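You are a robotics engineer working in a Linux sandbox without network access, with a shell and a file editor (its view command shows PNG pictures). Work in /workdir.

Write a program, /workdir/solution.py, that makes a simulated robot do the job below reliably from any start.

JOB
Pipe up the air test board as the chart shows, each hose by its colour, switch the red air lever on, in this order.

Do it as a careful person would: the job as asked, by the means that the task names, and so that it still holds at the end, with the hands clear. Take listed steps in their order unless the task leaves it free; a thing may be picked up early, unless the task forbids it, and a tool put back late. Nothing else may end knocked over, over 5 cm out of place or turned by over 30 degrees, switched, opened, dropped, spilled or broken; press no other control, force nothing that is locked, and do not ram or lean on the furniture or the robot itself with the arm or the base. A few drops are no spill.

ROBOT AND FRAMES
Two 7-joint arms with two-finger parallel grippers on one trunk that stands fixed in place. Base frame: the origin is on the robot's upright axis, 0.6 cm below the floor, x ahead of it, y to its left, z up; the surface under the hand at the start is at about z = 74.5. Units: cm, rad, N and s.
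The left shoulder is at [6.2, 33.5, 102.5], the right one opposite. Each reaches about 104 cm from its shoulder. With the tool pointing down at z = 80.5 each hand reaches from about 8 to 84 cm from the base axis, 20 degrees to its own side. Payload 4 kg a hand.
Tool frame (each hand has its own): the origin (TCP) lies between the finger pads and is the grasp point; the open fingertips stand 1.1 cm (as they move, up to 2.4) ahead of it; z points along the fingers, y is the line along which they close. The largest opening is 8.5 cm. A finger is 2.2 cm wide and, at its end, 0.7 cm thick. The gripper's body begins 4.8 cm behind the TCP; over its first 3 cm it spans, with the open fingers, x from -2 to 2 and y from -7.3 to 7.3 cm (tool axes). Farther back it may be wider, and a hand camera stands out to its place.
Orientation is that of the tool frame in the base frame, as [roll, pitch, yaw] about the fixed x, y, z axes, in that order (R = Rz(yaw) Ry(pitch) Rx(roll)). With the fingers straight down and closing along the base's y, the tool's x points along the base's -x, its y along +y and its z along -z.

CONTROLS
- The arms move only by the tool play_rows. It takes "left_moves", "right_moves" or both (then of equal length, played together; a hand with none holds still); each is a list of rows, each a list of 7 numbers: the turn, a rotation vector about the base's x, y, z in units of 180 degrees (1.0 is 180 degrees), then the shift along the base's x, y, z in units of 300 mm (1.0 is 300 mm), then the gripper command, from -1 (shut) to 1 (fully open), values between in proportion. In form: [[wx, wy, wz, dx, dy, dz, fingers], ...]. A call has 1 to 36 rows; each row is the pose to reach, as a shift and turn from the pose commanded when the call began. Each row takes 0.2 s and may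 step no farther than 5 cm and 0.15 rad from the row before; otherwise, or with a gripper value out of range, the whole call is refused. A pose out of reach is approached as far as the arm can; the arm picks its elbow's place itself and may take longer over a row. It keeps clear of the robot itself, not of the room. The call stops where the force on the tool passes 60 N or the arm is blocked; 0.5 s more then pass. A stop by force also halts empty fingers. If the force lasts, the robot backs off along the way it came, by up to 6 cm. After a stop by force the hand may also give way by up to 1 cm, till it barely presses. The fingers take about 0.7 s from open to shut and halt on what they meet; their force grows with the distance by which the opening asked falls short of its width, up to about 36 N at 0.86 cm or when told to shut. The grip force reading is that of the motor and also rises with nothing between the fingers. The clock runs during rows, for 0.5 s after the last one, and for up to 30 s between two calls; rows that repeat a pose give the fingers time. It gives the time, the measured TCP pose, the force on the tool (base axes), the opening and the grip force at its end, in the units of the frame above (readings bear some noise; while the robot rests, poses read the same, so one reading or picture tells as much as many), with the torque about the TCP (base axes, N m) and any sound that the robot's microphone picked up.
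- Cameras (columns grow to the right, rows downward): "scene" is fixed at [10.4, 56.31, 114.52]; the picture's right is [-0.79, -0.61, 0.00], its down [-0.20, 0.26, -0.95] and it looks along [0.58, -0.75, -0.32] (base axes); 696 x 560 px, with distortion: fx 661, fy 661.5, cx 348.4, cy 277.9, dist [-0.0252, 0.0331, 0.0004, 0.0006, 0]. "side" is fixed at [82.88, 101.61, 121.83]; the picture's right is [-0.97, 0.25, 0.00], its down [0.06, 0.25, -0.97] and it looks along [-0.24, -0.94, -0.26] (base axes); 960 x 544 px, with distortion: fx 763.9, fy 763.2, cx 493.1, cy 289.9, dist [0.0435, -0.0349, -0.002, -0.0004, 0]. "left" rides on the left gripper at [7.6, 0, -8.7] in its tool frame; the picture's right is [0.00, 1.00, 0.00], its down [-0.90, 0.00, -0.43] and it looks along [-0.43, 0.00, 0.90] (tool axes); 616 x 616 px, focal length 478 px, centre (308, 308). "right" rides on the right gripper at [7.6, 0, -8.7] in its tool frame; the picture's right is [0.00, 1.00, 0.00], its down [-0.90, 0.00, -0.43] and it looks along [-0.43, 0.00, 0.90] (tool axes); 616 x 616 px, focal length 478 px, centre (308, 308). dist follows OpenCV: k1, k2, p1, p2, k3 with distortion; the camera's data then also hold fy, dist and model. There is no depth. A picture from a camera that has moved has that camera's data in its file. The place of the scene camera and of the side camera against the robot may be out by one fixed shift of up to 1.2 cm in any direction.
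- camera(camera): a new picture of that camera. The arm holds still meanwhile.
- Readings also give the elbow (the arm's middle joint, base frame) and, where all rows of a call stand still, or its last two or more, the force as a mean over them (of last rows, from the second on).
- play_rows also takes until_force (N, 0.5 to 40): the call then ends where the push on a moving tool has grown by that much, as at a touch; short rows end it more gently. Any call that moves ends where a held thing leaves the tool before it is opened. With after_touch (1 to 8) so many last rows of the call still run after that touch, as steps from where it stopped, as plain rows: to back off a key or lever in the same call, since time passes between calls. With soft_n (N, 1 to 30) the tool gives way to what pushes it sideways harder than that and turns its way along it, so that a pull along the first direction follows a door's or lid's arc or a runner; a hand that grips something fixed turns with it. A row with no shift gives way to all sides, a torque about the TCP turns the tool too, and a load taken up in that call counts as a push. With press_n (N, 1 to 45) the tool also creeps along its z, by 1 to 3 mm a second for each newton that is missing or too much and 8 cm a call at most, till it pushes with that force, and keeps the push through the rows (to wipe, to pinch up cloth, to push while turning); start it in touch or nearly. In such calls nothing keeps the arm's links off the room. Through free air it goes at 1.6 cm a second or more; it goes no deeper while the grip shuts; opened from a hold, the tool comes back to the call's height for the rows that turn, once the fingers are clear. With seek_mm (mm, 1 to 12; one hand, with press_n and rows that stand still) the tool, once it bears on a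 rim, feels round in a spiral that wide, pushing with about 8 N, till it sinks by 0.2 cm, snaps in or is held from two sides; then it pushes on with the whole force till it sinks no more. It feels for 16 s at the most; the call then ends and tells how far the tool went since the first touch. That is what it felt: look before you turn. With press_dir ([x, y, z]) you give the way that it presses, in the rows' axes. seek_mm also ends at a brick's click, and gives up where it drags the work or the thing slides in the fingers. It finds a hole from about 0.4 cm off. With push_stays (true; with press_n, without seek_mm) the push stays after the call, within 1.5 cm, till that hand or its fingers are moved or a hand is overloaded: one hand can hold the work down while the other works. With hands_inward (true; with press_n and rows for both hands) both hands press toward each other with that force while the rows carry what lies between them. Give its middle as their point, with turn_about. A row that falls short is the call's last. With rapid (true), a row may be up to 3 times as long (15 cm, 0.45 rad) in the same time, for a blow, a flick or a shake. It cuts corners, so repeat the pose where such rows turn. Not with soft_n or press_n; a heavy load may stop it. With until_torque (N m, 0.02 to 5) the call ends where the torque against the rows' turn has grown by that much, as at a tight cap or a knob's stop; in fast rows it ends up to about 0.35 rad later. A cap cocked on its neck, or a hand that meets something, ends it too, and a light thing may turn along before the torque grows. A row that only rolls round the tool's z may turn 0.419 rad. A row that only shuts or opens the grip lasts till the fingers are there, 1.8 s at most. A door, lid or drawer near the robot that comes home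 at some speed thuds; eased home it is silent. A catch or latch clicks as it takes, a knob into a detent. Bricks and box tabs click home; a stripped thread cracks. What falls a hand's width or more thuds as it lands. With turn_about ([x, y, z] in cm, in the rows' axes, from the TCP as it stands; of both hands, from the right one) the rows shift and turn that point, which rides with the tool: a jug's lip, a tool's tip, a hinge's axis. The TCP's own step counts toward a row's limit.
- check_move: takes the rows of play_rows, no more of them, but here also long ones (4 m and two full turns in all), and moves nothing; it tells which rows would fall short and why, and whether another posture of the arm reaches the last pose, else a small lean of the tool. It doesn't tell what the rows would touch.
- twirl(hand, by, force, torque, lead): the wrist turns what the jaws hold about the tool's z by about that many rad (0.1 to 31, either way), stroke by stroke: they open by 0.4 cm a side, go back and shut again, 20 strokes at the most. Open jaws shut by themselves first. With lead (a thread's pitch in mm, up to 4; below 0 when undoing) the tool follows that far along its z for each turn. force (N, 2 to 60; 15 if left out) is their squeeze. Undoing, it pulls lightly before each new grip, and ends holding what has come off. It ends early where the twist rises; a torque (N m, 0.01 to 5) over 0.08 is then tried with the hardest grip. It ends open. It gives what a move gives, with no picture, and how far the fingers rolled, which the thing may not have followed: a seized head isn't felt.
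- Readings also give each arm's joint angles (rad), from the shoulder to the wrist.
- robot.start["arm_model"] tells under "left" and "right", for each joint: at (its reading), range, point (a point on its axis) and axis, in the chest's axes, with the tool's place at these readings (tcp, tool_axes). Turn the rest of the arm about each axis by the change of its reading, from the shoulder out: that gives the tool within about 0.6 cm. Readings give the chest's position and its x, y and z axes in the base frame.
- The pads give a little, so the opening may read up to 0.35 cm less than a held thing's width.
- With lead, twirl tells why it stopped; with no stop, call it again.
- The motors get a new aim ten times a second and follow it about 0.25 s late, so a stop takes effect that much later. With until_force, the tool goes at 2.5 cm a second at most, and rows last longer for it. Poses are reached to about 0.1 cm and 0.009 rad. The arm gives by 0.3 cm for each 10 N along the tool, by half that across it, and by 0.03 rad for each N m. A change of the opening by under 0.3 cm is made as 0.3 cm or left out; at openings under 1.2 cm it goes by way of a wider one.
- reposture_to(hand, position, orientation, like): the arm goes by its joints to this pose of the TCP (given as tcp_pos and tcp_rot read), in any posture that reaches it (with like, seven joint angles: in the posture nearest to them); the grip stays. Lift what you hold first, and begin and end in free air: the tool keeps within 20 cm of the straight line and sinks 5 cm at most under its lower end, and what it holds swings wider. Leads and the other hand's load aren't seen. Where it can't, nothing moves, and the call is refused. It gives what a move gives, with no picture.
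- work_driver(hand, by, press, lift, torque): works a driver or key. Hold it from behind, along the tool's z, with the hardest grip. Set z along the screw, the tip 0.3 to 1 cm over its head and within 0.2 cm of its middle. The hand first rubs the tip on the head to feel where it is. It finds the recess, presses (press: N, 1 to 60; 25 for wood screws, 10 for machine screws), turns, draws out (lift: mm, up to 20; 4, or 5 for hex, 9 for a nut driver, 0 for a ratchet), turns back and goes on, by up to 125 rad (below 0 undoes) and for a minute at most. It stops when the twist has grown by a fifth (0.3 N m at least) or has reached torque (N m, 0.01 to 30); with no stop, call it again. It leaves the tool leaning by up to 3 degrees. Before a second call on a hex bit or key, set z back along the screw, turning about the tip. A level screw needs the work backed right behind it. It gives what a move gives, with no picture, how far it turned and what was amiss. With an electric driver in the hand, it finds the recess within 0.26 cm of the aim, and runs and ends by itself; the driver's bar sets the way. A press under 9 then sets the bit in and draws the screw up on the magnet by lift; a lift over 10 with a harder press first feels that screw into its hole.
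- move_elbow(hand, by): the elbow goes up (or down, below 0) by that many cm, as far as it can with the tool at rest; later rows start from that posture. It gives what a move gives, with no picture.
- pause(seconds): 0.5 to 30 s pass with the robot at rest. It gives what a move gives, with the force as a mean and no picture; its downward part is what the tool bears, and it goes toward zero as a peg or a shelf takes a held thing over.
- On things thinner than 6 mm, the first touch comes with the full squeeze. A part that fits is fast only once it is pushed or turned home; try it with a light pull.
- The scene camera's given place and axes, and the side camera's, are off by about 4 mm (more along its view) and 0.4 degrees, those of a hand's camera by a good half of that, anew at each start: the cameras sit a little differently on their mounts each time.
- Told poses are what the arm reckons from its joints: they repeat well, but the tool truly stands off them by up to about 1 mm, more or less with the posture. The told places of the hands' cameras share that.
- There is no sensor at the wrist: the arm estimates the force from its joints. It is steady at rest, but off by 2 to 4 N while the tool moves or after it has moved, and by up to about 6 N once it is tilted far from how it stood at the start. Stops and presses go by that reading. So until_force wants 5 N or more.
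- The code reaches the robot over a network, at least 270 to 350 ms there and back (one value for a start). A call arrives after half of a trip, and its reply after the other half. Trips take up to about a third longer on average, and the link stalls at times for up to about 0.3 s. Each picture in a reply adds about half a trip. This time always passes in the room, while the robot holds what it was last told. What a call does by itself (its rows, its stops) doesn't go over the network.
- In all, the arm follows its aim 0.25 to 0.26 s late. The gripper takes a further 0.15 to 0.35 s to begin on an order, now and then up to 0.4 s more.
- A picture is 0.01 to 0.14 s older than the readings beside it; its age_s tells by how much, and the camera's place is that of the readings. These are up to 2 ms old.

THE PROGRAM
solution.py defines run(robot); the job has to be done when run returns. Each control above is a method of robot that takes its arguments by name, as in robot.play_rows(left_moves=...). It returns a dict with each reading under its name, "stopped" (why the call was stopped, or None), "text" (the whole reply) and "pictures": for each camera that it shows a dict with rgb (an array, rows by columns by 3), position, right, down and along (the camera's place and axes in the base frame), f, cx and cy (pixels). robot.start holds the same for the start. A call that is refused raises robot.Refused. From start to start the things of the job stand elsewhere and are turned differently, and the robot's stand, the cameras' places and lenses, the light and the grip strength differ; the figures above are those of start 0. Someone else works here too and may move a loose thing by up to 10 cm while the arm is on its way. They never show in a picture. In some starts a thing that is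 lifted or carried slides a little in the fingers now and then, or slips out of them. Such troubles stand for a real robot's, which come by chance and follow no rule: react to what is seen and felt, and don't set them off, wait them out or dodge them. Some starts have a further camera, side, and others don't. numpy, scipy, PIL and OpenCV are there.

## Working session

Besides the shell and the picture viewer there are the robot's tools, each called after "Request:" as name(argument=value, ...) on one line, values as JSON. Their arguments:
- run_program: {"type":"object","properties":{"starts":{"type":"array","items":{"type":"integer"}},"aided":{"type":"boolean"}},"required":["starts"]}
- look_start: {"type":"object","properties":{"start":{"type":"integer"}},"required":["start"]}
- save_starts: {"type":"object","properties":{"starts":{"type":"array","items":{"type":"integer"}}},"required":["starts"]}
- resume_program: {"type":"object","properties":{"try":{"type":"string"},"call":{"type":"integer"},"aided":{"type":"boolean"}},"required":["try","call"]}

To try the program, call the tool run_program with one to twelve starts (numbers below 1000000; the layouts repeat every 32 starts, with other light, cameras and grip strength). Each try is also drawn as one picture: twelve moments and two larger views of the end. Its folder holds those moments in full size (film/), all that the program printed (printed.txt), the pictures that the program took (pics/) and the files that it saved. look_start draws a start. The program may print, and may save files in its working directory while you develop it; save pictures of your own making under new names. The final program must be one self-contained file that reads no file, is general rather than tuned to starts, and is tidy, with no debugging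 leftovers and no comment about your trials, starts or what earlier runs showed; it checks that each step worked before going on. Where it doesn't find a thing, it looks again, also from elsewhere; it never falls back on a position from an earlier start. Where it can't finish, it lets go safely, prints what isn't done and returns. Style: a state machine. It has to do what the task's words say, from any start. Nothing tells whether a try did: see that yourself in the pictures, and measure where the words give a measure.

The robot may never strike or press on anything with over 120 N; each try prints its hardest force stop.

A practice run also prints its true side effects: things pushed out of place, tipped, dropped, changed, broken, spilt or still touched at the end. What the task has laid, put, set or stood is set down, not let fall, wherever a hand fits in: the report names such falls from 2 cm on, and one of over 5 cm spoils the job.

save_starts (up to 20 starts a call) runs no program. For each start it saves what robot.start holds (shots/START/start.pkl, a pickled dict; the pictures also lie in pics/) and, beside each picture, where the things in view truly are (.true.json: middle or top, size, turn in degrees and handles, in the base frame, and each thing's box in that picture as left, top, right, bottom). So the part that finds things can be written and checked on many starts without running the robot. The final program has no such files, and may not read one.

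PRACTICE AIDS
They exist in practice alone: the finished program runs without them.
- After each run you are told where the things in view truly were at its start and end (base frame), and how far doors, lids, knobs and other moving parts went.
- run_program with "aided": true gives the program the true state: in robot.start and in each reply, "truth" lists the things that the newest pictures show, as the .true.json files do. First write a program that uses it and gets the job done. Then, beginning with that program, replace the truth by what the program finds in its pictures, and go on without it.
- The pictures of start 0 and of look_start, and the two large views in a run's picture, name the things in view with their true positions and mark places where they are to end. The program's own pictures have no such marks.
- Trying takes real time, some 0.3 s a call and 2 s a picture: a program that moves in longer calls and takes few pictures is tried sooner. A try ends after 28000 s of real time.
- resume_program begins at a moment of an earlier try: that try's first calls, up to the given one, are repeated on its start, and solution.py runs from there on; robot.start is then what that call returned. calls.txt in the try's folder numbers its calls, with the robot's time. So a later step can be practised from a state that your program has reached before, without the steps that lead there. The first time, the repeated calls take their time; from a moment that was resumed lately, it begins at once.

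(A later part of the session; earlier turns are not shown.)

```bash
cd /workdir && ls && cat build.sh && cat src/a_head.py src/b_view.py
```

```text
build.sh
core.py
dbg.py
devk.py
e1.py
e2.py
e3.py
exp_base.py
kin.py
lib_dev.py
m1.py
m2.py
m3.py
m4.py
m5.py
m6.py
pics
runs
shots
solution.py
src
start0
v
cd /workdir; cat src/*.py > core.py
if [ -n "$1" ]; then cat core.py dbg.py $1 > solution.py; else cp core.py solution.py; fi
python3 -c "import ast;ast.parse(open('solution.py').read())"
"""Pipe up the air test board as its chart shows, then switch the air lever on.

For each hose the right hand lifts one plug off the table, the left hand takes
the plug that then hangs free, and the right hand takes its plug anew, so that
both are held upright. The left hand plugs into the front row, the right hand
into the port behind. Units are cm, N and degrees; joint angles are in rad.
"""
from collections import namedtuple
from itertools import permutations

import cv2
import numpy as np
from scipy import ndimage
from scipy.optimize import least_squares
from scipy.spatial.transform import Rotation

HANDS = ("left", "right")
UP = np.array([0.0, 0.0, 1.0])
ROUGH_TABLE_Z = 74.5

# The board's frame: origin in the mouth of port P, x toward the chart, y left.
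PORTS = {"A": (0, 8.8), "B": (0, 4.4), "P": (0, 0), "C": (0, -4.4), "D": (0, -8.8),
         "AIR": (8, 6.8), "J1": (8, -6.8), "J2": (8, -11.2), "R1": (16, 4.5), "R2": (16, -9.5)}
PORT_HEIGHT = 4.6
RING_RADII = (0.53, 0.85)

# A plug, measured from its middle toward its steel tip.
TIP, SHOULDER, HEEL, NECK = 2.2, 0.8, -1.75, -2.2
PLUG_RADIUS, NECK_RADIUS, HOSE_RADIUS = 0.72, 0.48, 0.31


class Setback(Exception):
    """A step did not have the result that it should have."""


# ---------------------------------------------------------------- geometry

Plug = namedtuple("Plug", "middle axis")


class Pose(namedtuple("Pose", "p R")):
    """A frame: its origin, and its axes as the columns of a matrix."""

    def to_base(self, points):
        return np.asarray(points, float) @ self.R.T + self.p

    def to_local(self, points):
        return (np.asarray(points, float) - self.p) @ self.R

    def shifted(self, by):
        return Pose(self.p + by, self.R)


def unit(vector):
    return np.asarray(vector, float) / np.linalg.norm(vector)


def square_to(vector, axis):
    """The direction of the part of `vector` that is square to `axis`."""
    return unit(vector - (vector @ axis) * axis)


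def turn(axis, degrees):
    return Rotation.from_rotvec(np.radians(degrees) * np.asarray(axis, float)).as_matrix()


def level(heading):
    """The level direction that lies `heading` degrees left of straight ahead."""
    return turn(UP, heading)[:, 0]


def heading_of(vector):
    return np.degrees(np.arctan2(vector[1], vector[0]))


def wrapped(degrees):
    return (degrees + 180) % 360 - 180


def angle_between(a, b):
    return np.degrees(np.arccos(np.clip(a @ b, -1, 1)))


def rotation_between(start, end):
    return Rotation.from_matrix(end @ start.T).as_rotvec()


def tool_axes(heading, tilt):
    """Fingers raised by `tilt` from straight down toward `heading`, camera on top."""
    return turn(UP, heading) @ turn([0, -1, 0], tilt) @ np.diag([1.0, -1.0, -1.0])


def grid(*ranges):
    """All points that combine the given coordinates, one point a row."""
    return np.stack(np.meshgrid(*ranges, indexing="ij"), -1).reshape(-1, len(ranges)).astype(float)


# ---------------------------------------------------------------- pictures

CAMERA_PLACE = np.array([7.6, 0.0, -8.7])
CAMERA_SIGHT = np.array([-0.433, 0.0, 0.901])
LOOK_DOWN = 25.7  # the tool's tilt at which its camera looks straight down


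def viewpoint(target, distance, heading, tilt):
    """The tool pose from which the hand's camera has `target` in mid picture."""
    axes = tool_axes(heading, tilt)
    return Pose(np.asarray(target, float) - axes @ (CAMERA_PLACE + distance * CAMERA_SIGHT), axes)


def fingertip_reach(opening):
    """How far the fingertips stand ahead of the TCP; they swing on an arc."""
    return np.sqrt(5.7 ** 2 - (opening / 2 - 0.6) ** 2) - 3.3


def gripper_parts(opening):
    """Corner points, in the tool frame, of convex parts that enclose a gripper."""
    gap, end = opening / 2, fingertip_reach(opening)
    parts = [grid((-2, 2), (-4, 4), (-4.8, -6.5))]
    for side in (-1, 1):
        parts.append(np.vstack([grid((-1.2, 1.2), (side * gap, side * (gap + 0.9)), (end,)),
                                grid((-1.2, 1.2), (side * gap, side * (gap + 1.5)), (end - 1.2, end - 3.8))]))
        parts.append(np.vstack([grid((-2, 2), (side * gap, side * (gap + 3.1)), (end - 3.7,)),
                                grid((-2, 2), (side * 0.5, side * 7.3), (-6.0,))]))
    return parts


def ramp(value, start, end):
    return np.clip((value - start) / (end - start), 0, 1)


def sample(image, pixels, outside=0.0):
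    """Values of a one-channel image at (column, row) places."""
    return ndimage.map_coordinates(image, [pixels[..., 1], pixels[..., 0]], order=1, cval=outside)


def peaks(image, least, apart):
    """Row and column of the local maxima above `least`, the highest first."""
    places = np.argwhere((image >= ndimage.maximum_filter(image, apart)) & (image > least))
    kept = []
    for place in places[np.argsort(-image[tuple(places.T)])][:400]:
        if not kept or np.abs(np.array(kept) - place).max(axis=1).min() > apart / 2:
            kept.append(place)
    return kept


class View:
    """A hand camera's picture, with its geometry and its colours."""

    def __init__(self, picture, hand, grippers, mount, cast=None):
        self.hand = hand
        self.rgb = picture["rgb"].astype(np.float32) + 4
        self.focal = picture["f"]
        self.centre = np.array([picture["cx"], picture["cy"]]) - 0.5
        self.told = Pose(np.array(picture["position"]),
                         np.array([picture["right"], picture["down"], picture["along"]]).T)
        self.remount(mount)
        self.clear = 1 - self.cover([pose.to_base(part) for pose, opening in grippers
                                     for part in gripper_parts(opening)], 4)
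        smooth = cv2.GaussianBlur(self.rgb, (0, 0), 1.0)
        tint = np.log(smooth[..., ::2] / smooth[..., 1:2])
        self.cast = self.colour_cast(tint) if cast is None else cast
        self.red, self.blue = np.moveaxis(tint - self.cast, -1, 0)
        grey = (np.hypot(self.red, self.blue) < 0.12) & (self.clear > 0)
        self.light = smooth[..., 1] / np.percentile(smooth[..., 1][grey] if grey.any() else smooth, 60)

    def colour_cast(self, tint):
        """The tint that grey things have in this picture."""
        tints, cast = tint[self.clear > 0][::7], np.zeros(2, np.float32)
        for spread in (0.3, 0.12):
            near = np.linalg.norm(tints - cast, axis=1) < spread
            cast = np.median(tints[near], axis=0) if near.any() else cast
        return cast

    def remount(self, mount):
        """Correct the told camera pose by a shift and a turn in its own axes."""
        self.eye = Pose(self.told.to_base(mount[:3]), self.told.R @ Rotation.from_rotvec(mount[3:]).as_matrix())

    def depth(self, points):
        return np.maximum((points - self.eye.p) @ self.eye.R[:, 2], 0.5)

    def project(self, points):
        return self.eye.to_local(points)[..., :2] * self.focal / self.depth(points)[..., None] + self.centre

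    def at(self, image, points, outside=0.0):
        """Values of one of this view's images where the given points show."""
        return sample(image, self.project(points), outside)

    def cover(self, solids, margin):
        """The mask of what convex solids, given by their corners, hide."""
        mask = np.zeros(self.rgb.shape[:2], np.uint8)
        for corners in solids:
            if self.depth(corners).max() > 1:
                cv2.fillConvexPoly(mask, cv2.convexHull(self.project(corners).astype(np.int32)), 1)
        return cv2.dilate(mask, np.ones((2 * margin + 1,) * 2, np.uint8)).astype(np.float32)

    def colour(self, name):
        """From 0 to 1, how much each pixel looks like a hose of that colour."""
        red, blue = self.red, self.blue
        if name == "blue":
            like = ramp(blue - red, 0.25, 0.65) * ramp(blue, 0.05, 0.2)
        elif name == "green":
            like = ramp(-red - blue, 0.3, 0.8) * ramp(-red, 0.1, 0.25) * ramp(-blue, 0.03, 0.15)
        elif name == "red":
            like = ramp(red, 0.3, 0.6) * ramp(red + blue, 0.1, 0.3)
        elif name == "yellow":
            like = ramp(-blue - red, 0.2, 0.45) * ramp(red, -0.02, 0.08)
        else:
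            like = ramp(-self.light, -0.62, -0.46) * ramp(-np.hypot(red, blue), -0.36, -0.22)
        return (like * self.clear).astype(np.float32)


class Sheet:
    """A rectangle in the x-y plane of a frame, onto which pictures are laid out."""

    def __init__(self, frame, x_range, y_range, step):
        xs, ys = np.arange(*x_range, step), np.arange(*y_range, step)
        self.step = step
        self.points = frame.to_base(grid(xs, ys, (0,))).reshape(len(xs), len(ys), 3)

    def annulus(self, inner, outer):
        """A filter that averages between two radii."""
        span = np.arange(-int(outer / self.step) - 1, int(outer / self.step) + 2)
        radius = np.hypot(*np.meshgrid(span, span)) * self.step
        weight = ramp(np.minimum(radius - inner, outer - radius), -self.step / 2, self.step / 2)
        return (weight / weight.sum()).astype(np.float32)

    def mean_between(self, image, inner, outer):
        return cv2.filter2D(image, -1, self.annulus(inner, outer))


def level_sheet(middle, half_width, step):
    span = (-half_width, half_width + step / 2)
    return Sheet(Pose(np.asarray(middle, float), np.eye(3)), span, span, step)
```

```bash
cd /workdir && cat src/c_board.py src/d_plug.py
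```

```text
# ---------------------------------------------------------------- the board

def port_place(board, name):
    return board.to_base([*PORTS[name], 0])


def ring_response(view, sheet):
    """How much each place of a level sheet looks like the middle of a port's blue ring."""
    blue = view.at(np.clip(np.minimum(view.blue, view.blue - view.red), 0, 0.6) * view.clear, sheet.points)
    inner, outer = RING_RADII
    return sheet.mean_between(blue, inner, outer) - sheet.mean_between(blue, outer + 0.05, outer + 0.35)


def spot_board(view, around):
    """The board's rough frame from the pattern of its rings, or None."""
    sheet = level_sheet(around, 32, 0.12)
    rings = np.array([sheet.points[tuple(place)] for place in peaks(ring_response(view, sheet), 0.06, 19)[:24]])
    if len(rings) < 8:
        return None
    seen = rings[:, 0] + 1j * rings[:, 1]
    layout = np.array([complex(*place) for place in PORTS.values()])
    best, frame = 7.0, None
    for a, b in permutations(seen, 2):
        for c, d in ((layout[0], layout[4]), (layout[8], layout[9]), (layout[5], layout[7])):
            gain = (b - a) / (d - c)
            if abs(abs(gain) - 1) > 0.08:
                continue
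            misses = np.abs((a + gain * (layout - c))[:, None] - seen).min(axis=1)
            score = ramp(-misses, -1.0, -0.2).sum()
            if score > best:
                origin = a - gain * c
                sight = np.array([origin.real, origin.imag, around[2]]) - view.eye.p
                best, frame = score, Pose(view.eye.p + sight / abs(gain), turn(UP, np.degrees(np.angle(gain))))
    return frame


def find_ring(view, near, reach):
    """The middle of a ring that shows whole within `reach` of a place, or None."""
    sheet = level_sheet(near, reach + 1.3, 0.05)
    response = ring_response(view, sheet)
    response[np.linalg.norm(sheet.points - near, axis=-1) > reach] = 0
    if response.max() < 0.08:
        return None
    weight = np.maximum(response - 0.85 * response.max(), 0)
    middle = np.tensordot(weight, sheet.points, 2) / weight.sum(dtype=float)
    circle = np.array([level(heading) for heading in range(0, 360, 15)])
    blue = view.at(view.blue, middle + np.mean(RING_RADII) * circle)
    whole = blue.min() > 0.35 * np.median(blue) and view.at(view.clear, middle + 1.2 * circle).min() > 0.5
    return middle if whole else None


def survey_board(views, board):
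    """Fit the board's frame and both cameras' mounts to the rings seen in `views`."""
    def unpack(x):
        return Pose(board.p + x[:3], turn(UP, x[3]) @ board.R), {"left": x[4:10], "right": x[10:16]}

    def errors(x):
        frame, mounts = unpack(x)
        misses = []
        for view, (places, pixels) in zip(views, sightings):
            view.remount(mounts[view.hand])
            misses.append((view.project(frame.to_base(places)) - pixels).ravel())
        return np.concatenate(misses + [x[4:] / np.tile([0.2, 0.2, 0.3, 0.004, 0.004, 0.004], 2)])

    x = np.zeros(16)
    for reach in (1.8, 0.5):
        sightings = []
        for view in views:
            rings = {name: find_ring(view, port_place(unpack(x)[0], name), reach) for name in PORTS}
            names = [name for name in PORTS if rings[name] is not None]
            if len(names) < 3:
                raise Setback("too few of the board's ports show")
            sightings.append(([[*PORTS[name], 0] for name in names],
                              view.project(np.array([rings[name] for name in names]))))
        x = least_squares(errors, x, loss="soft_l1", x_scale="jac").x
        misfit = np.median(np.abs(errors(x)))
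    if misfit > 1.5:
        raise Setback("the views of the board disagree")
    return unpack(x)


# ---------------------------------------------------------------- plugs

def plug_frame(plug, toward):
    """A frame in the plug's middle, with z along its axis and x on the side of `toward`."""
    x = square_to(toward, plug.axis)
    return Pose(plug.middle, np.column_stack([x, np.cross(plug.axis, x), plug.axis]))


def plug_outline(view, frame):
    """Points on the outline of a plug's body, in its frame, and the outline's normals in the picture."""
    circle = np.array([level(heading) for heading in range(0, 360, 15)])
    body = np.vstack([radius * circle + along * UP for along, radius in
                      ((SHOULDER, PLUG_RADIUS), (HEEL, PLUG_RADIUS), (NECK, NECK_RADIUS))])
    pixels = view.project(frame.to_base(body))
    hull = cv2.convexHull(pixels.astype(np.float32), returnPoints=False).ravel()
    points, normals = [], []
    for a, b in zip(hull, np.roll(hull, -1)):
        normal = unit((pixels[b] - pixels[a])[::-1] * [1, -1])
        normal *= np.sign(normal @ (pixels[a] - pixels.mean(axis=0)))
        count = max(1, round(np.linalg.norm(body[b] - body[a]) / 0.18))
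        points += [body[a] + (body[b] - body[a]) * (i + 0.5) / count for i in range(count)]
        normals += [normal] * count
    return np.array(points), np.array(normals)


def find_edges(view, like, pixels, normals, reach):
    """Where the colour `like` ends along each normal, and whether it clearly does."""
    steps = np.arange(-reach - 4, reach + 4.01, 0.5)
    lines = pixels[:, None] + steps[:, None] * normals[:, None]
    fall = ndimage.correlate1d(sample(like, lines), np.r_[np.ones(8), 0, -np.ones(8)] / 8, mode="nearest")
    rough = np.argmax(fall * (1 - 0.4 * (steps / (reach + 4)) ** 2), axis=1)
    slope = sum(ndimage.gaussian_filter1d(sample(view.rgb[..., k], lines), 1.6, order=1) ** 2 for k in range(3))
    slope = (slope * (np.abs(steps - steps[rough, None]) <= 2.5)) ** 2 + 1e-9
    edges = pixels + (slope @ steps / slope.sum(axis=1))[:, None] * normals
    clear = sample(view.clear, edges + 3 * normals) > 0.9
    return edges, clear & (fall[np.arange(len(rough)), rough] > 0.45)


def fit_plug(views, colour, guess, slack=(3.0, 3.0, 3.0), lean=40.0):
    """Fit a plug's outline to pictures; also gives the share of the outline that is borne out.

    `slack` (along the base's axes) and `lean` tell how far off the guess may be.
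    """
    def placed(x):
        return Pose(start.p + x[:3], start.R @ Rotation.from_rotvec([x[3], x[4], 0]).as_matrix())

    def errors(x):
        frame = placed(x)
        misses = [np.sum((view.project(frame.to_base(points)) - edges) * normals, axis=1)
                  for view, (points, normals, edges) in zip(views, matches)]
        return np.concatenate(misses + [2 * x[:3] / slack, 2 * x[3:] / np.radians(lean)])

    start = plug_frame(guess, views[0].eye.p - guess.middle)
    likes = [view.colour(colour) for view in views]
    x = np.zeros(5)
    for reach in (0.6, 0.4, 0.25, 0.15, 0.12):
        matches, counts = [], []
        for view, like in zip(views, likes):
            points, normals = plug_outline(view, placed(x))
            edges, found = find_edges(view, like, view.project(placed(x).to_base(points)), normals,
                                      reach * view.focal / view.depth(guess.middle))
            matches.append((points[found], normals[found], edges[found]))
            counts.append(len(points))
        x = least_squares(errors, x, loss="soft_l1" if reach > 0.3 else "cauchy", max_nfev=15).x
    misses = np.split(np.abs(errors(x)), np.cumsum([len(match[0]) for match in matches]))
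    shares = [np.sum(miss < 0.8 + 0.04 * view.focal / view.depth(guess.middle)) / count
              for view, miss, count in zip(views, misses, counts)]
    return Plug(placed(x).p, placed(x).R[:, 2]), min(shares)


def thickness(like):
    """For each pixel of a colour, its distance from that colour's border; highlights are filled in."""
    mask = cv2.morphologyEx((like > 0.5).astype(np.uint8), cv2.MORPH_CLOSE, np.ones((3, 3), np.uint8))
    return cv2.distanceTransform(mask, cv2.DIST_L2, 5)


def find_free_plug(views, colour, expected, reach=9.0, lean=60.0):
    """The plug that several views show within `reach` and `lean` of an expected one, or None."""
    def girth(points):
        radii = [view.at(image, points) * view.depth(points) / view.focal for view, image in zip(views, images)]
        return np.where(np.max(radii, axis=0) < 1.05, np.min(radii, axis=0), 0)

    images = [thickness(view.colour(colour)) for view in views]
    span = np.arange(-reach, reach, 0.3)
    places = (expected.middle + grid(span, span, span)).reshape(3 * (len(span),) + (3,))
    frame = plug_frame(expected, views[0].eye.p - expected.middle)
    swings = grid(np.arange(-lean, lean + 1, 10), np.arange(-lean, lean + 1, 10), (0,))
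    axes = Rotation.from_rotvec(np.radians(swings[np.linalg.norm(swings, axis=1) <= lean])).apply(UP) @ frame.R.T
    best, found = 0.5, None
    for peak in peaks(girth(places), 0.45, 9)[:4]:
        middles = places[tuple(peak)] + np.arange(-0.4, 1.5, 0.3)[:, None, None] * axes
        score = (sum(girth(middles + along * axes) for along in (-1.5, -1.0, -0.5, 0.0, 0.4))
                 + 2 * np.minimum(girth(middles - 3.0 * axes), 0.2) - 2 * girth(middles + 1.8 * axes))
        shift, swing = np.unravel_index(np.argmax(score), score.shape)
        plug, share = fit_plug(views, colour, Plug(middles[shift, swing], axes[swing]))
        if share > best and angle_between(plug.axis, expected.axis) < lean:
            best, found = share, plug
    return found


def find_lying_plugs(view, colour, around, hidden):
    """The plugs of a colour that lie at the height of `around`, the likeliest first."""
    like = view.colour(colour) * (1 - hidden)
    sheet = level_sheet(around, 0.8 * view.depth(around), 0.1)
    radius = thickness(view.at(like, sheet.points)) * sheet.step
    body = grid(np.arange(-1.6, 0.61, 0.2), (-0.5, -0.25, 0, 0.25, 0.5), (0,))
    hose = grid((-2.5, -2.8, -3.1), (-0.1, 0.1), (0,))
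    flanks = np.vstack([grid(np.arange(-1.6, 0.7, 0.3), (-1.0, 1.0), (0,)), grid((-2.5, -2.9), (-0.7, 0.7), (0,))])
    ahead = grid((1.15, 1.5, 2.0, 2.6), (-0.55, 0, 0.55), (0,))
    turns = Rotation.from_euler("z", np.arange(0, 360, 8), degrees=True).as_matrix()
    shifts = grid(np.arange(-0.3, 1.4, 0.2), (0,), (0,))
    found = []
    for peak in [peak for peak in peaks(radius, 0.5, 15) if radius[tuple(peak)] < 1.6][:12]:
        place = sheet.points[tuple(peak)]
        score = sum(weight * view.at(like, place + np.einsum("tij,spj->tspi", turns, shifts[:, None] + part)).mean(-1)
                    for part, weight in ((body, 0.7), (hose, 0.3), (flanks, -0.5), (ahead, -0.5)))
        way, shift = np.unravel_index(np.argmax(score), score.shape)
        if score[way, shift] > 0.55:
            guess = Plug(place + turns[way] @ shifts[shift], turns[way][:, 0])
            plug, share = fit_plug([view], colour, guess, slack=(1, 1, 0.05), lean=8)
            found.append((share + score[way, shift], Plug(plug.middle, square_to(plug.axis, UP))))
    plugs = []
    for merit, plug in sorted(found, key=lambda entry: -entry[0]):
        if merit > 1.15 and all(np.linalg.norm(plug.middle - other.middle) > 1.3 for other in plugs):
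            plugs.append(plug)
    return plugs
```

```bash
cd /workdir && cat src/e_arms.py dbg.py lib_dev.py
```

```text
# ---------------------------------------------------------------- the arms

class Chain:
    """One arm's kinematics, used to choose its postures."""

    def __init__(self, start, hand):
        model = start["arm_model"][hand]
        chest = Pose(np.array(start["chest position"]), np.array(start["chest axes"]).T)
        self.zero = np.array(model["at"])
        self.low, self.high = np.array(model["range"]).T
        self.points = chest.to_base(model["point"])
        self.axes = np.array([unit(chest.R @ axis) for axis in model["axis"]])
        self.tool = Pose(chest.to_base(model["tcp"]), chest.R @ np.array(model["tool_axes"]).T)
        self.shoulder = self.points[1]
        self.hand_length = np.linalg.norm(self.tool.p - self.points[5])
        self.length = sum(np.linalg.norm(self.points[i + 2] - self.points[i]) for i in (1, 3))

    def bearing(self, point):
        return heading_of(point - self.shoulder)

    def spare_reach(self, pose):
        """How much farther from the shoulder the wrist could be."""
        return self.length - np.linalg.norm(pose.to_base([0, 0, -self.hand_length]) - self.shoulder)

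    def forward(self, joints):
        """The tool's pose and its Jacobian, with lengths in units of 30 cm."""
        turns = Rotation.from_rotvec(self.axes * (joints - self.zero)[:, None]).as_matrix()
        link, points, axes = Pose(np.zeros(3), np.eye(3)), [], []
        for point, axis, spin in zip(self.points, self.axes, turns):
            points.append(link.to_base(point))
            axes.append(link.R @ axis)
            link = Pose(points[-1] - link.R @ spin @ point, link.R @ spin)
        tool = Pose(link.to_base(self.tool.p), link.R @ self.tool.R)
        return tool, np.vstack([np.cross(axes, tool.p - np.array(points)).T / 30, np.array(axes).T])

    def posture(self, pose, wrist):
        """Joint angles for a pose, elbow up and wrist bent to the side `wrist` (1 or -1), or None."""
        rest = np.array([0, 0.6, 0, 1.6, 0, 0.9 * wrist, 0])
        pull = np.array([0.02, 0.05, 0.5, 0.05, 0.06, 0.03, 0.04])
        low, high = self.low + 0.1, self.high - 0.1
        (low if wrist > 0 else high)[5] = 0.0
        for forearm, roll in ((0, 0), (-1, 2), (1, -2), (1.5, 0), (-1.5, 0)):
            joints = rest + [0, 0, 0, 0, forearm, 0, roll]
            for step in range(45):
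                tool, jacobian = self.forward(joints)
                error = np.r_[(pose.p - tool.p) / 30, rotation_between(tool.R, pose.R)]
                eased = jacobian * (0.02 + ramp(np.minimum(joints - low, high - joints), 0, 0.3))
                inverse = eased.T @ np.linalg.inv(eased @ jacobian.T + 1e-3 * np.eye(6))
                drift = pull * (rest - joints) * (step < 25)
                change = drift + inverse @ (error - jacobian @ drift)
                joints = np.clip(joints + change / max(1, np.abs(change).max() / 0.4), low, high)
            if np.linalg.norm(error) < 0.01:
                return joints
        return None


class Rig:
    """The robot's two arms, grippers and hand cameras."""

    def __init__(self, robot):
        self.robot = robot
        self.reading = robot.start
        self.chains = {hand: Chain(robot.start, hand) for hand in HANDS}
        self.jaws = {hand: 1.0 for hand in HANDS}
        self.mounts = {hand: np.zeros(6) for hand in HANDS}
        self.casts = {}

    def pose(self, hand):
        return Pose(np.array(self.reading[hand + "_tcp_pos"]),
                    Rotation.from_euler("xyz", self.reading[hand + "_tcp_rot"]).as_matrix())

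    def force(self, hand):
        return np.array(self.reading[hand + "_contact_force"])

    def opening(self, hand):
        return self.reading[hand + "_opening"]

    def look(self, hand):
        picture = self.robot.camera(camera=hand)["pictures"][hand]
        grippers = [(self.pose(each), self.opening(each)) for each in HANDS]
        view = View(picture, hand, grippers, self.mounts[hand], self.casts.get(hand))
        self.casts[hand] = view.cast
        return view

    def wait(self, seconds):
        self.reading = self.robot.pause(seconds=seconds)

    def row(self, hand, spin=(0, 0, 0), shift=(0, 0, 0)):
        return [*(np.asarray(spin) / np.pi).tolist(), *(np.asarray(shift) / 30).tolist(), self.jaws[hand]]

    def play(self, rows, **options):
        """Play rows, given by hand; tells why they were stopped, if they were."""
        self.reading = self.robot.play_rows(**{hand + "_moves": rows[hand] for hand in rows}, **options)
        return self.reading["stopped"]

    def grip(self, hand, opening):
        """Set the opening (0 grips hard) and give the opening that results."""
        self.jaws[hand] = float(np.clip(opening / 4.25 - 1, -1, 1))
        self.play({hand: [self.row(hand)] * 3})
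        return self.opening(hand)

    def nudge(self, hand, shift, step=0.4, **options):
        """Shift the hand's aim along a short straight line."""
        count = int(np.clip(np.ceil(np.linalg.norm(shift) / step), 1, 36))
        return self.play({hand: [self.row(hand, shift=shift * (i + 1) / count) for i in range(count)]}, **options)

    def follow(self, ways, step=2.5, **options):
        """Lead hands through equally many poses each, on straight lines, and check that they arrive."""
        tracks = {hand: [self.pose(hand)] for hand in ways}
        for goals in zip(*ways.values()):
            legs = [(track, track[-1], goal.p - track[-1].p, rotation_between(track[-1].R, goal.R))
                    for track, goal in zip(tracks.values(), goals)]
            count = int(1 + max(max(np.linalg.norm(shift) / step, np.linalg.norm(spin) / 0.11)
                                for _, _, shift, spin in legs))
            for track, start, shift, spin in legs:
                track += [Pose(start.p + part * shift, Rotation.from_rotvec(part * spin).as_matrix() @ start.R)
                          for part in np.arange(1, count + 1) / count]
        for first in range(0, max(map(len, tracks.values())) - 1, 36):
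            stopped = self.play({hand: [self.row(hand, rotation_between(track[first].R, pose.R),
                                                 pose.p - track[first].p) for pose in track[first + 1:first + 37]]
                                 for hand, track in tracks.items()}, **options)
            if stopped:
                raise Setback(f"a move was stopped ({stopped})")
        for hand, way in ways.items():
            if not self.is_at(hand, way[-1]):
                raise Setback(f"the {hand} hand fell short of its aim")

    def move(self, hand, *poses, **options):
        self.follow({hand: poses}, **options)

    def is_at(self, hand, pose, within=0.7):
        now = self.pose(hand)
        return np.linalg.norm(pose.p - now.p) < within and np.linalg.norm(rotation_between(now.R, pose.R)) < 0.07

    def settle(self, hand, pose):
        """Take out what is left of the error after a move."""
        for _ in range(2):
            if not self.is_at(hand, pose, within=0.05):
                self.move(hand, pose)

    def swing(self, hand, pose, wrist=1):
        """Go through free air to a pose, by the joints, into a posture with room to work."""
        joints = self.chains[hand].posture(pose, wrist)
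        if joints is None:
            raise Setback(f"a pose is out of the {hand} hand's reach")
        try:
            self.reading = self.robot.reposture_to(
                hand=hand, position=pose.p.tolist(), like=joints.tolist(),
                orientation=Rotation.from_matrix(pose.R).as_euler("xyz").tolist())
        except self.robot.Refused:
            self.move(hand, pose)
        if not self.is_at(hand, pose):
            raise Setback(f"the {hand} arm did not reach its posture")



# ---- debug harness
import pickle, time
np.set_printoptions(precision=2,suppress=True,linewidth=200)
class Spy:
    def __init__(s,r): s.r=r; s.start=r.start; s.Refused=r.Refused; s.n=0; s.truth=r.start.get('truth'); s.verbose=True
    def __getattr__(s,k):
        f=getattr(s.r,k)
        def g(**kw):
            s.n+=1
            try: r=f(**kw)
            except s.r.Refused as e:
                print('  #%d REFUSED'%s.n,k,e); raise
            s.truth=r.get('truth',s.truth)
            if k=='camera': s.pic=r['pictures'][kw['camera']]
            elif 't' in r:
                for h in HANDS:
                    if h+'_moves' in kw or kw.get('hand')==h:
                        extra={a:b for a,b in r.items() if not a.startswith(('left_','right_','chest','left joints','right joints')) and a not in('t','text','truth','pictures') and b}
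                        print('  #%d %s t%.0f %s'%(s.n,k[:4],r['t'],h[0]),r[h+'_tcp_pos'],'F',r[h+'_contact_force'],'op',r[h+'_opening'],'q',np.array(r[h+'_joint angles']),extra or '')
            return r
        return g
_look=Rig.look; _cnt=[0]
def look(self,hand):
    v=_look(self,hand); p=dict(self.robot.pic); p['rgb']=cv2.imencode('.png',p['rgb'])[1]
    pickle.dump(dict(pic=p,hand=hand,grippers=[(tuple(self.pose(h)),self.opening(h)) for h in HANDS],mount=self.mounts[hand],cast=v.cast,truth=self.robot.truth,call=self.robot.n),open('v%03d.pkl'%_cnt[0],'wb'))
    print('  #%d view %d %s'%(self.robot.n,_cnt[0],hand)); _cnt[0]+=1
    return v
Rig.look=look
def snap(rig,c='scene'):
    rig.robot.camera(camera=c); p=rig.robot.pic; p['poses']={h:tuple(rig.pose(h)) for h in HANDS}
    pickle.dump(p,open('p%03d.pkl'%rig.robot.n,'wb'))
def tplugs(rig,c): return [(np.array(t['centre']),t.get('yaw'),t.get('tilt')) for t in (rig.robot.truth or []) if t['name']==c+' hose plug']
import pickle, json, glob, numpy as np, cv2
def load(s): return pickle.load(open(f'/workdir/shots/{s}/start.pkl','rb'))
def truth(s):
    out={}
    for f in glob.glob(f'/workdir/shots/{s}/pics/*.true.json'):
        for t in json.load(open(f))['things']:
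            out[(t['name'],tuple(t['centre']))]=t
    return [out[k] for k in sorted(out)]
def mont(ims,cols,path):
    h=max(i.shape[0] for i in ims); w=max(i.shape[1] for i in ims)
    rows=(len(ims)+cols-1)//cols
    M=np.zeros((rows*h,cols*w,3),np.uint8)
    for k,i in enumerate(ims):
        if i.ndim==2: i=np.dstack([i]*3)
        M[k//cols*h:k//cols*h+i.shape[0],k%cols*w:k%cols*w+i.shape[1]]=i
    cv2.imwrite(path,M[...,::-1])
def pk(run): return [pickle.load(open(f,'rb')) for f in sorted(glob.glob(f'/workdir/runs/{run:03d}_*/p*.pkl'))]
def ray(p,u,v):
    d=p['along']+p['right']*(u-p['cx'])/p['f']+p['down']*(v-p['cy'])/p['f']; return d/np.linalg.norm(d)
def proj(p,X):
    d=np.asarray(X,float)-p['position']; z=d@p['along']
    return np.stack([p['f']*(d@p['right'])/z+p['cx'],p['f']*(d@p['down'])/z+p['cy']],-1)
def onz(p,u,v,z):
    d=ray(p,u,v); return p['position']+d*(z-p['position'][2])/d[2]
def tri(obs):
    A=np.zeros((3,3));b=np.zeros(3)
    for p,u,v in obs:
        d=ray(p,u,v);M=np.eye(3)-np.outer(d,d);A+=M;b+=M@p['position']
    return np.linalg.solve(A,b)
def crop(p,X,w,h,size):
    u,v=proj(p,X); k=size/w*((np.array(X)-p['position'])@p['along'])/p['f']; H=int(size*h/w)
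    return cv2.warpAffine(p['rgb'],np.array([[k,0,size/2-k*u],[0,k,H/2-k*v]]),(size,H),flags=cv2.INTER_CUBIC)
def bright(i,g=.7): return (255*(i/255.)**g).astype(np.uint8)
np.set_printoptions(precision=2,suppress=True,linewidth=160)
def rdir(run): return glob.glob(f'/workdir/runs/{run:03d}_*')[0]
def view(run,i):
    import core
    d=pickle.load(open(rdir(run)+'/v%03d.pkl'%i,'rb')); p=d['pic']; p['rgb']=cv2.imdecode(p['rgb'],1)
    v=core.View(p,d['hand'],[(core.Pose(*a),b) for a,b in d['grippers']],d['mount'],d['cast']); v.d=d; v.im=p['rgb']; v.tool=core.Pose(*d['grippers'][core.HANDS.index(d['hand'])][0]); return v
```

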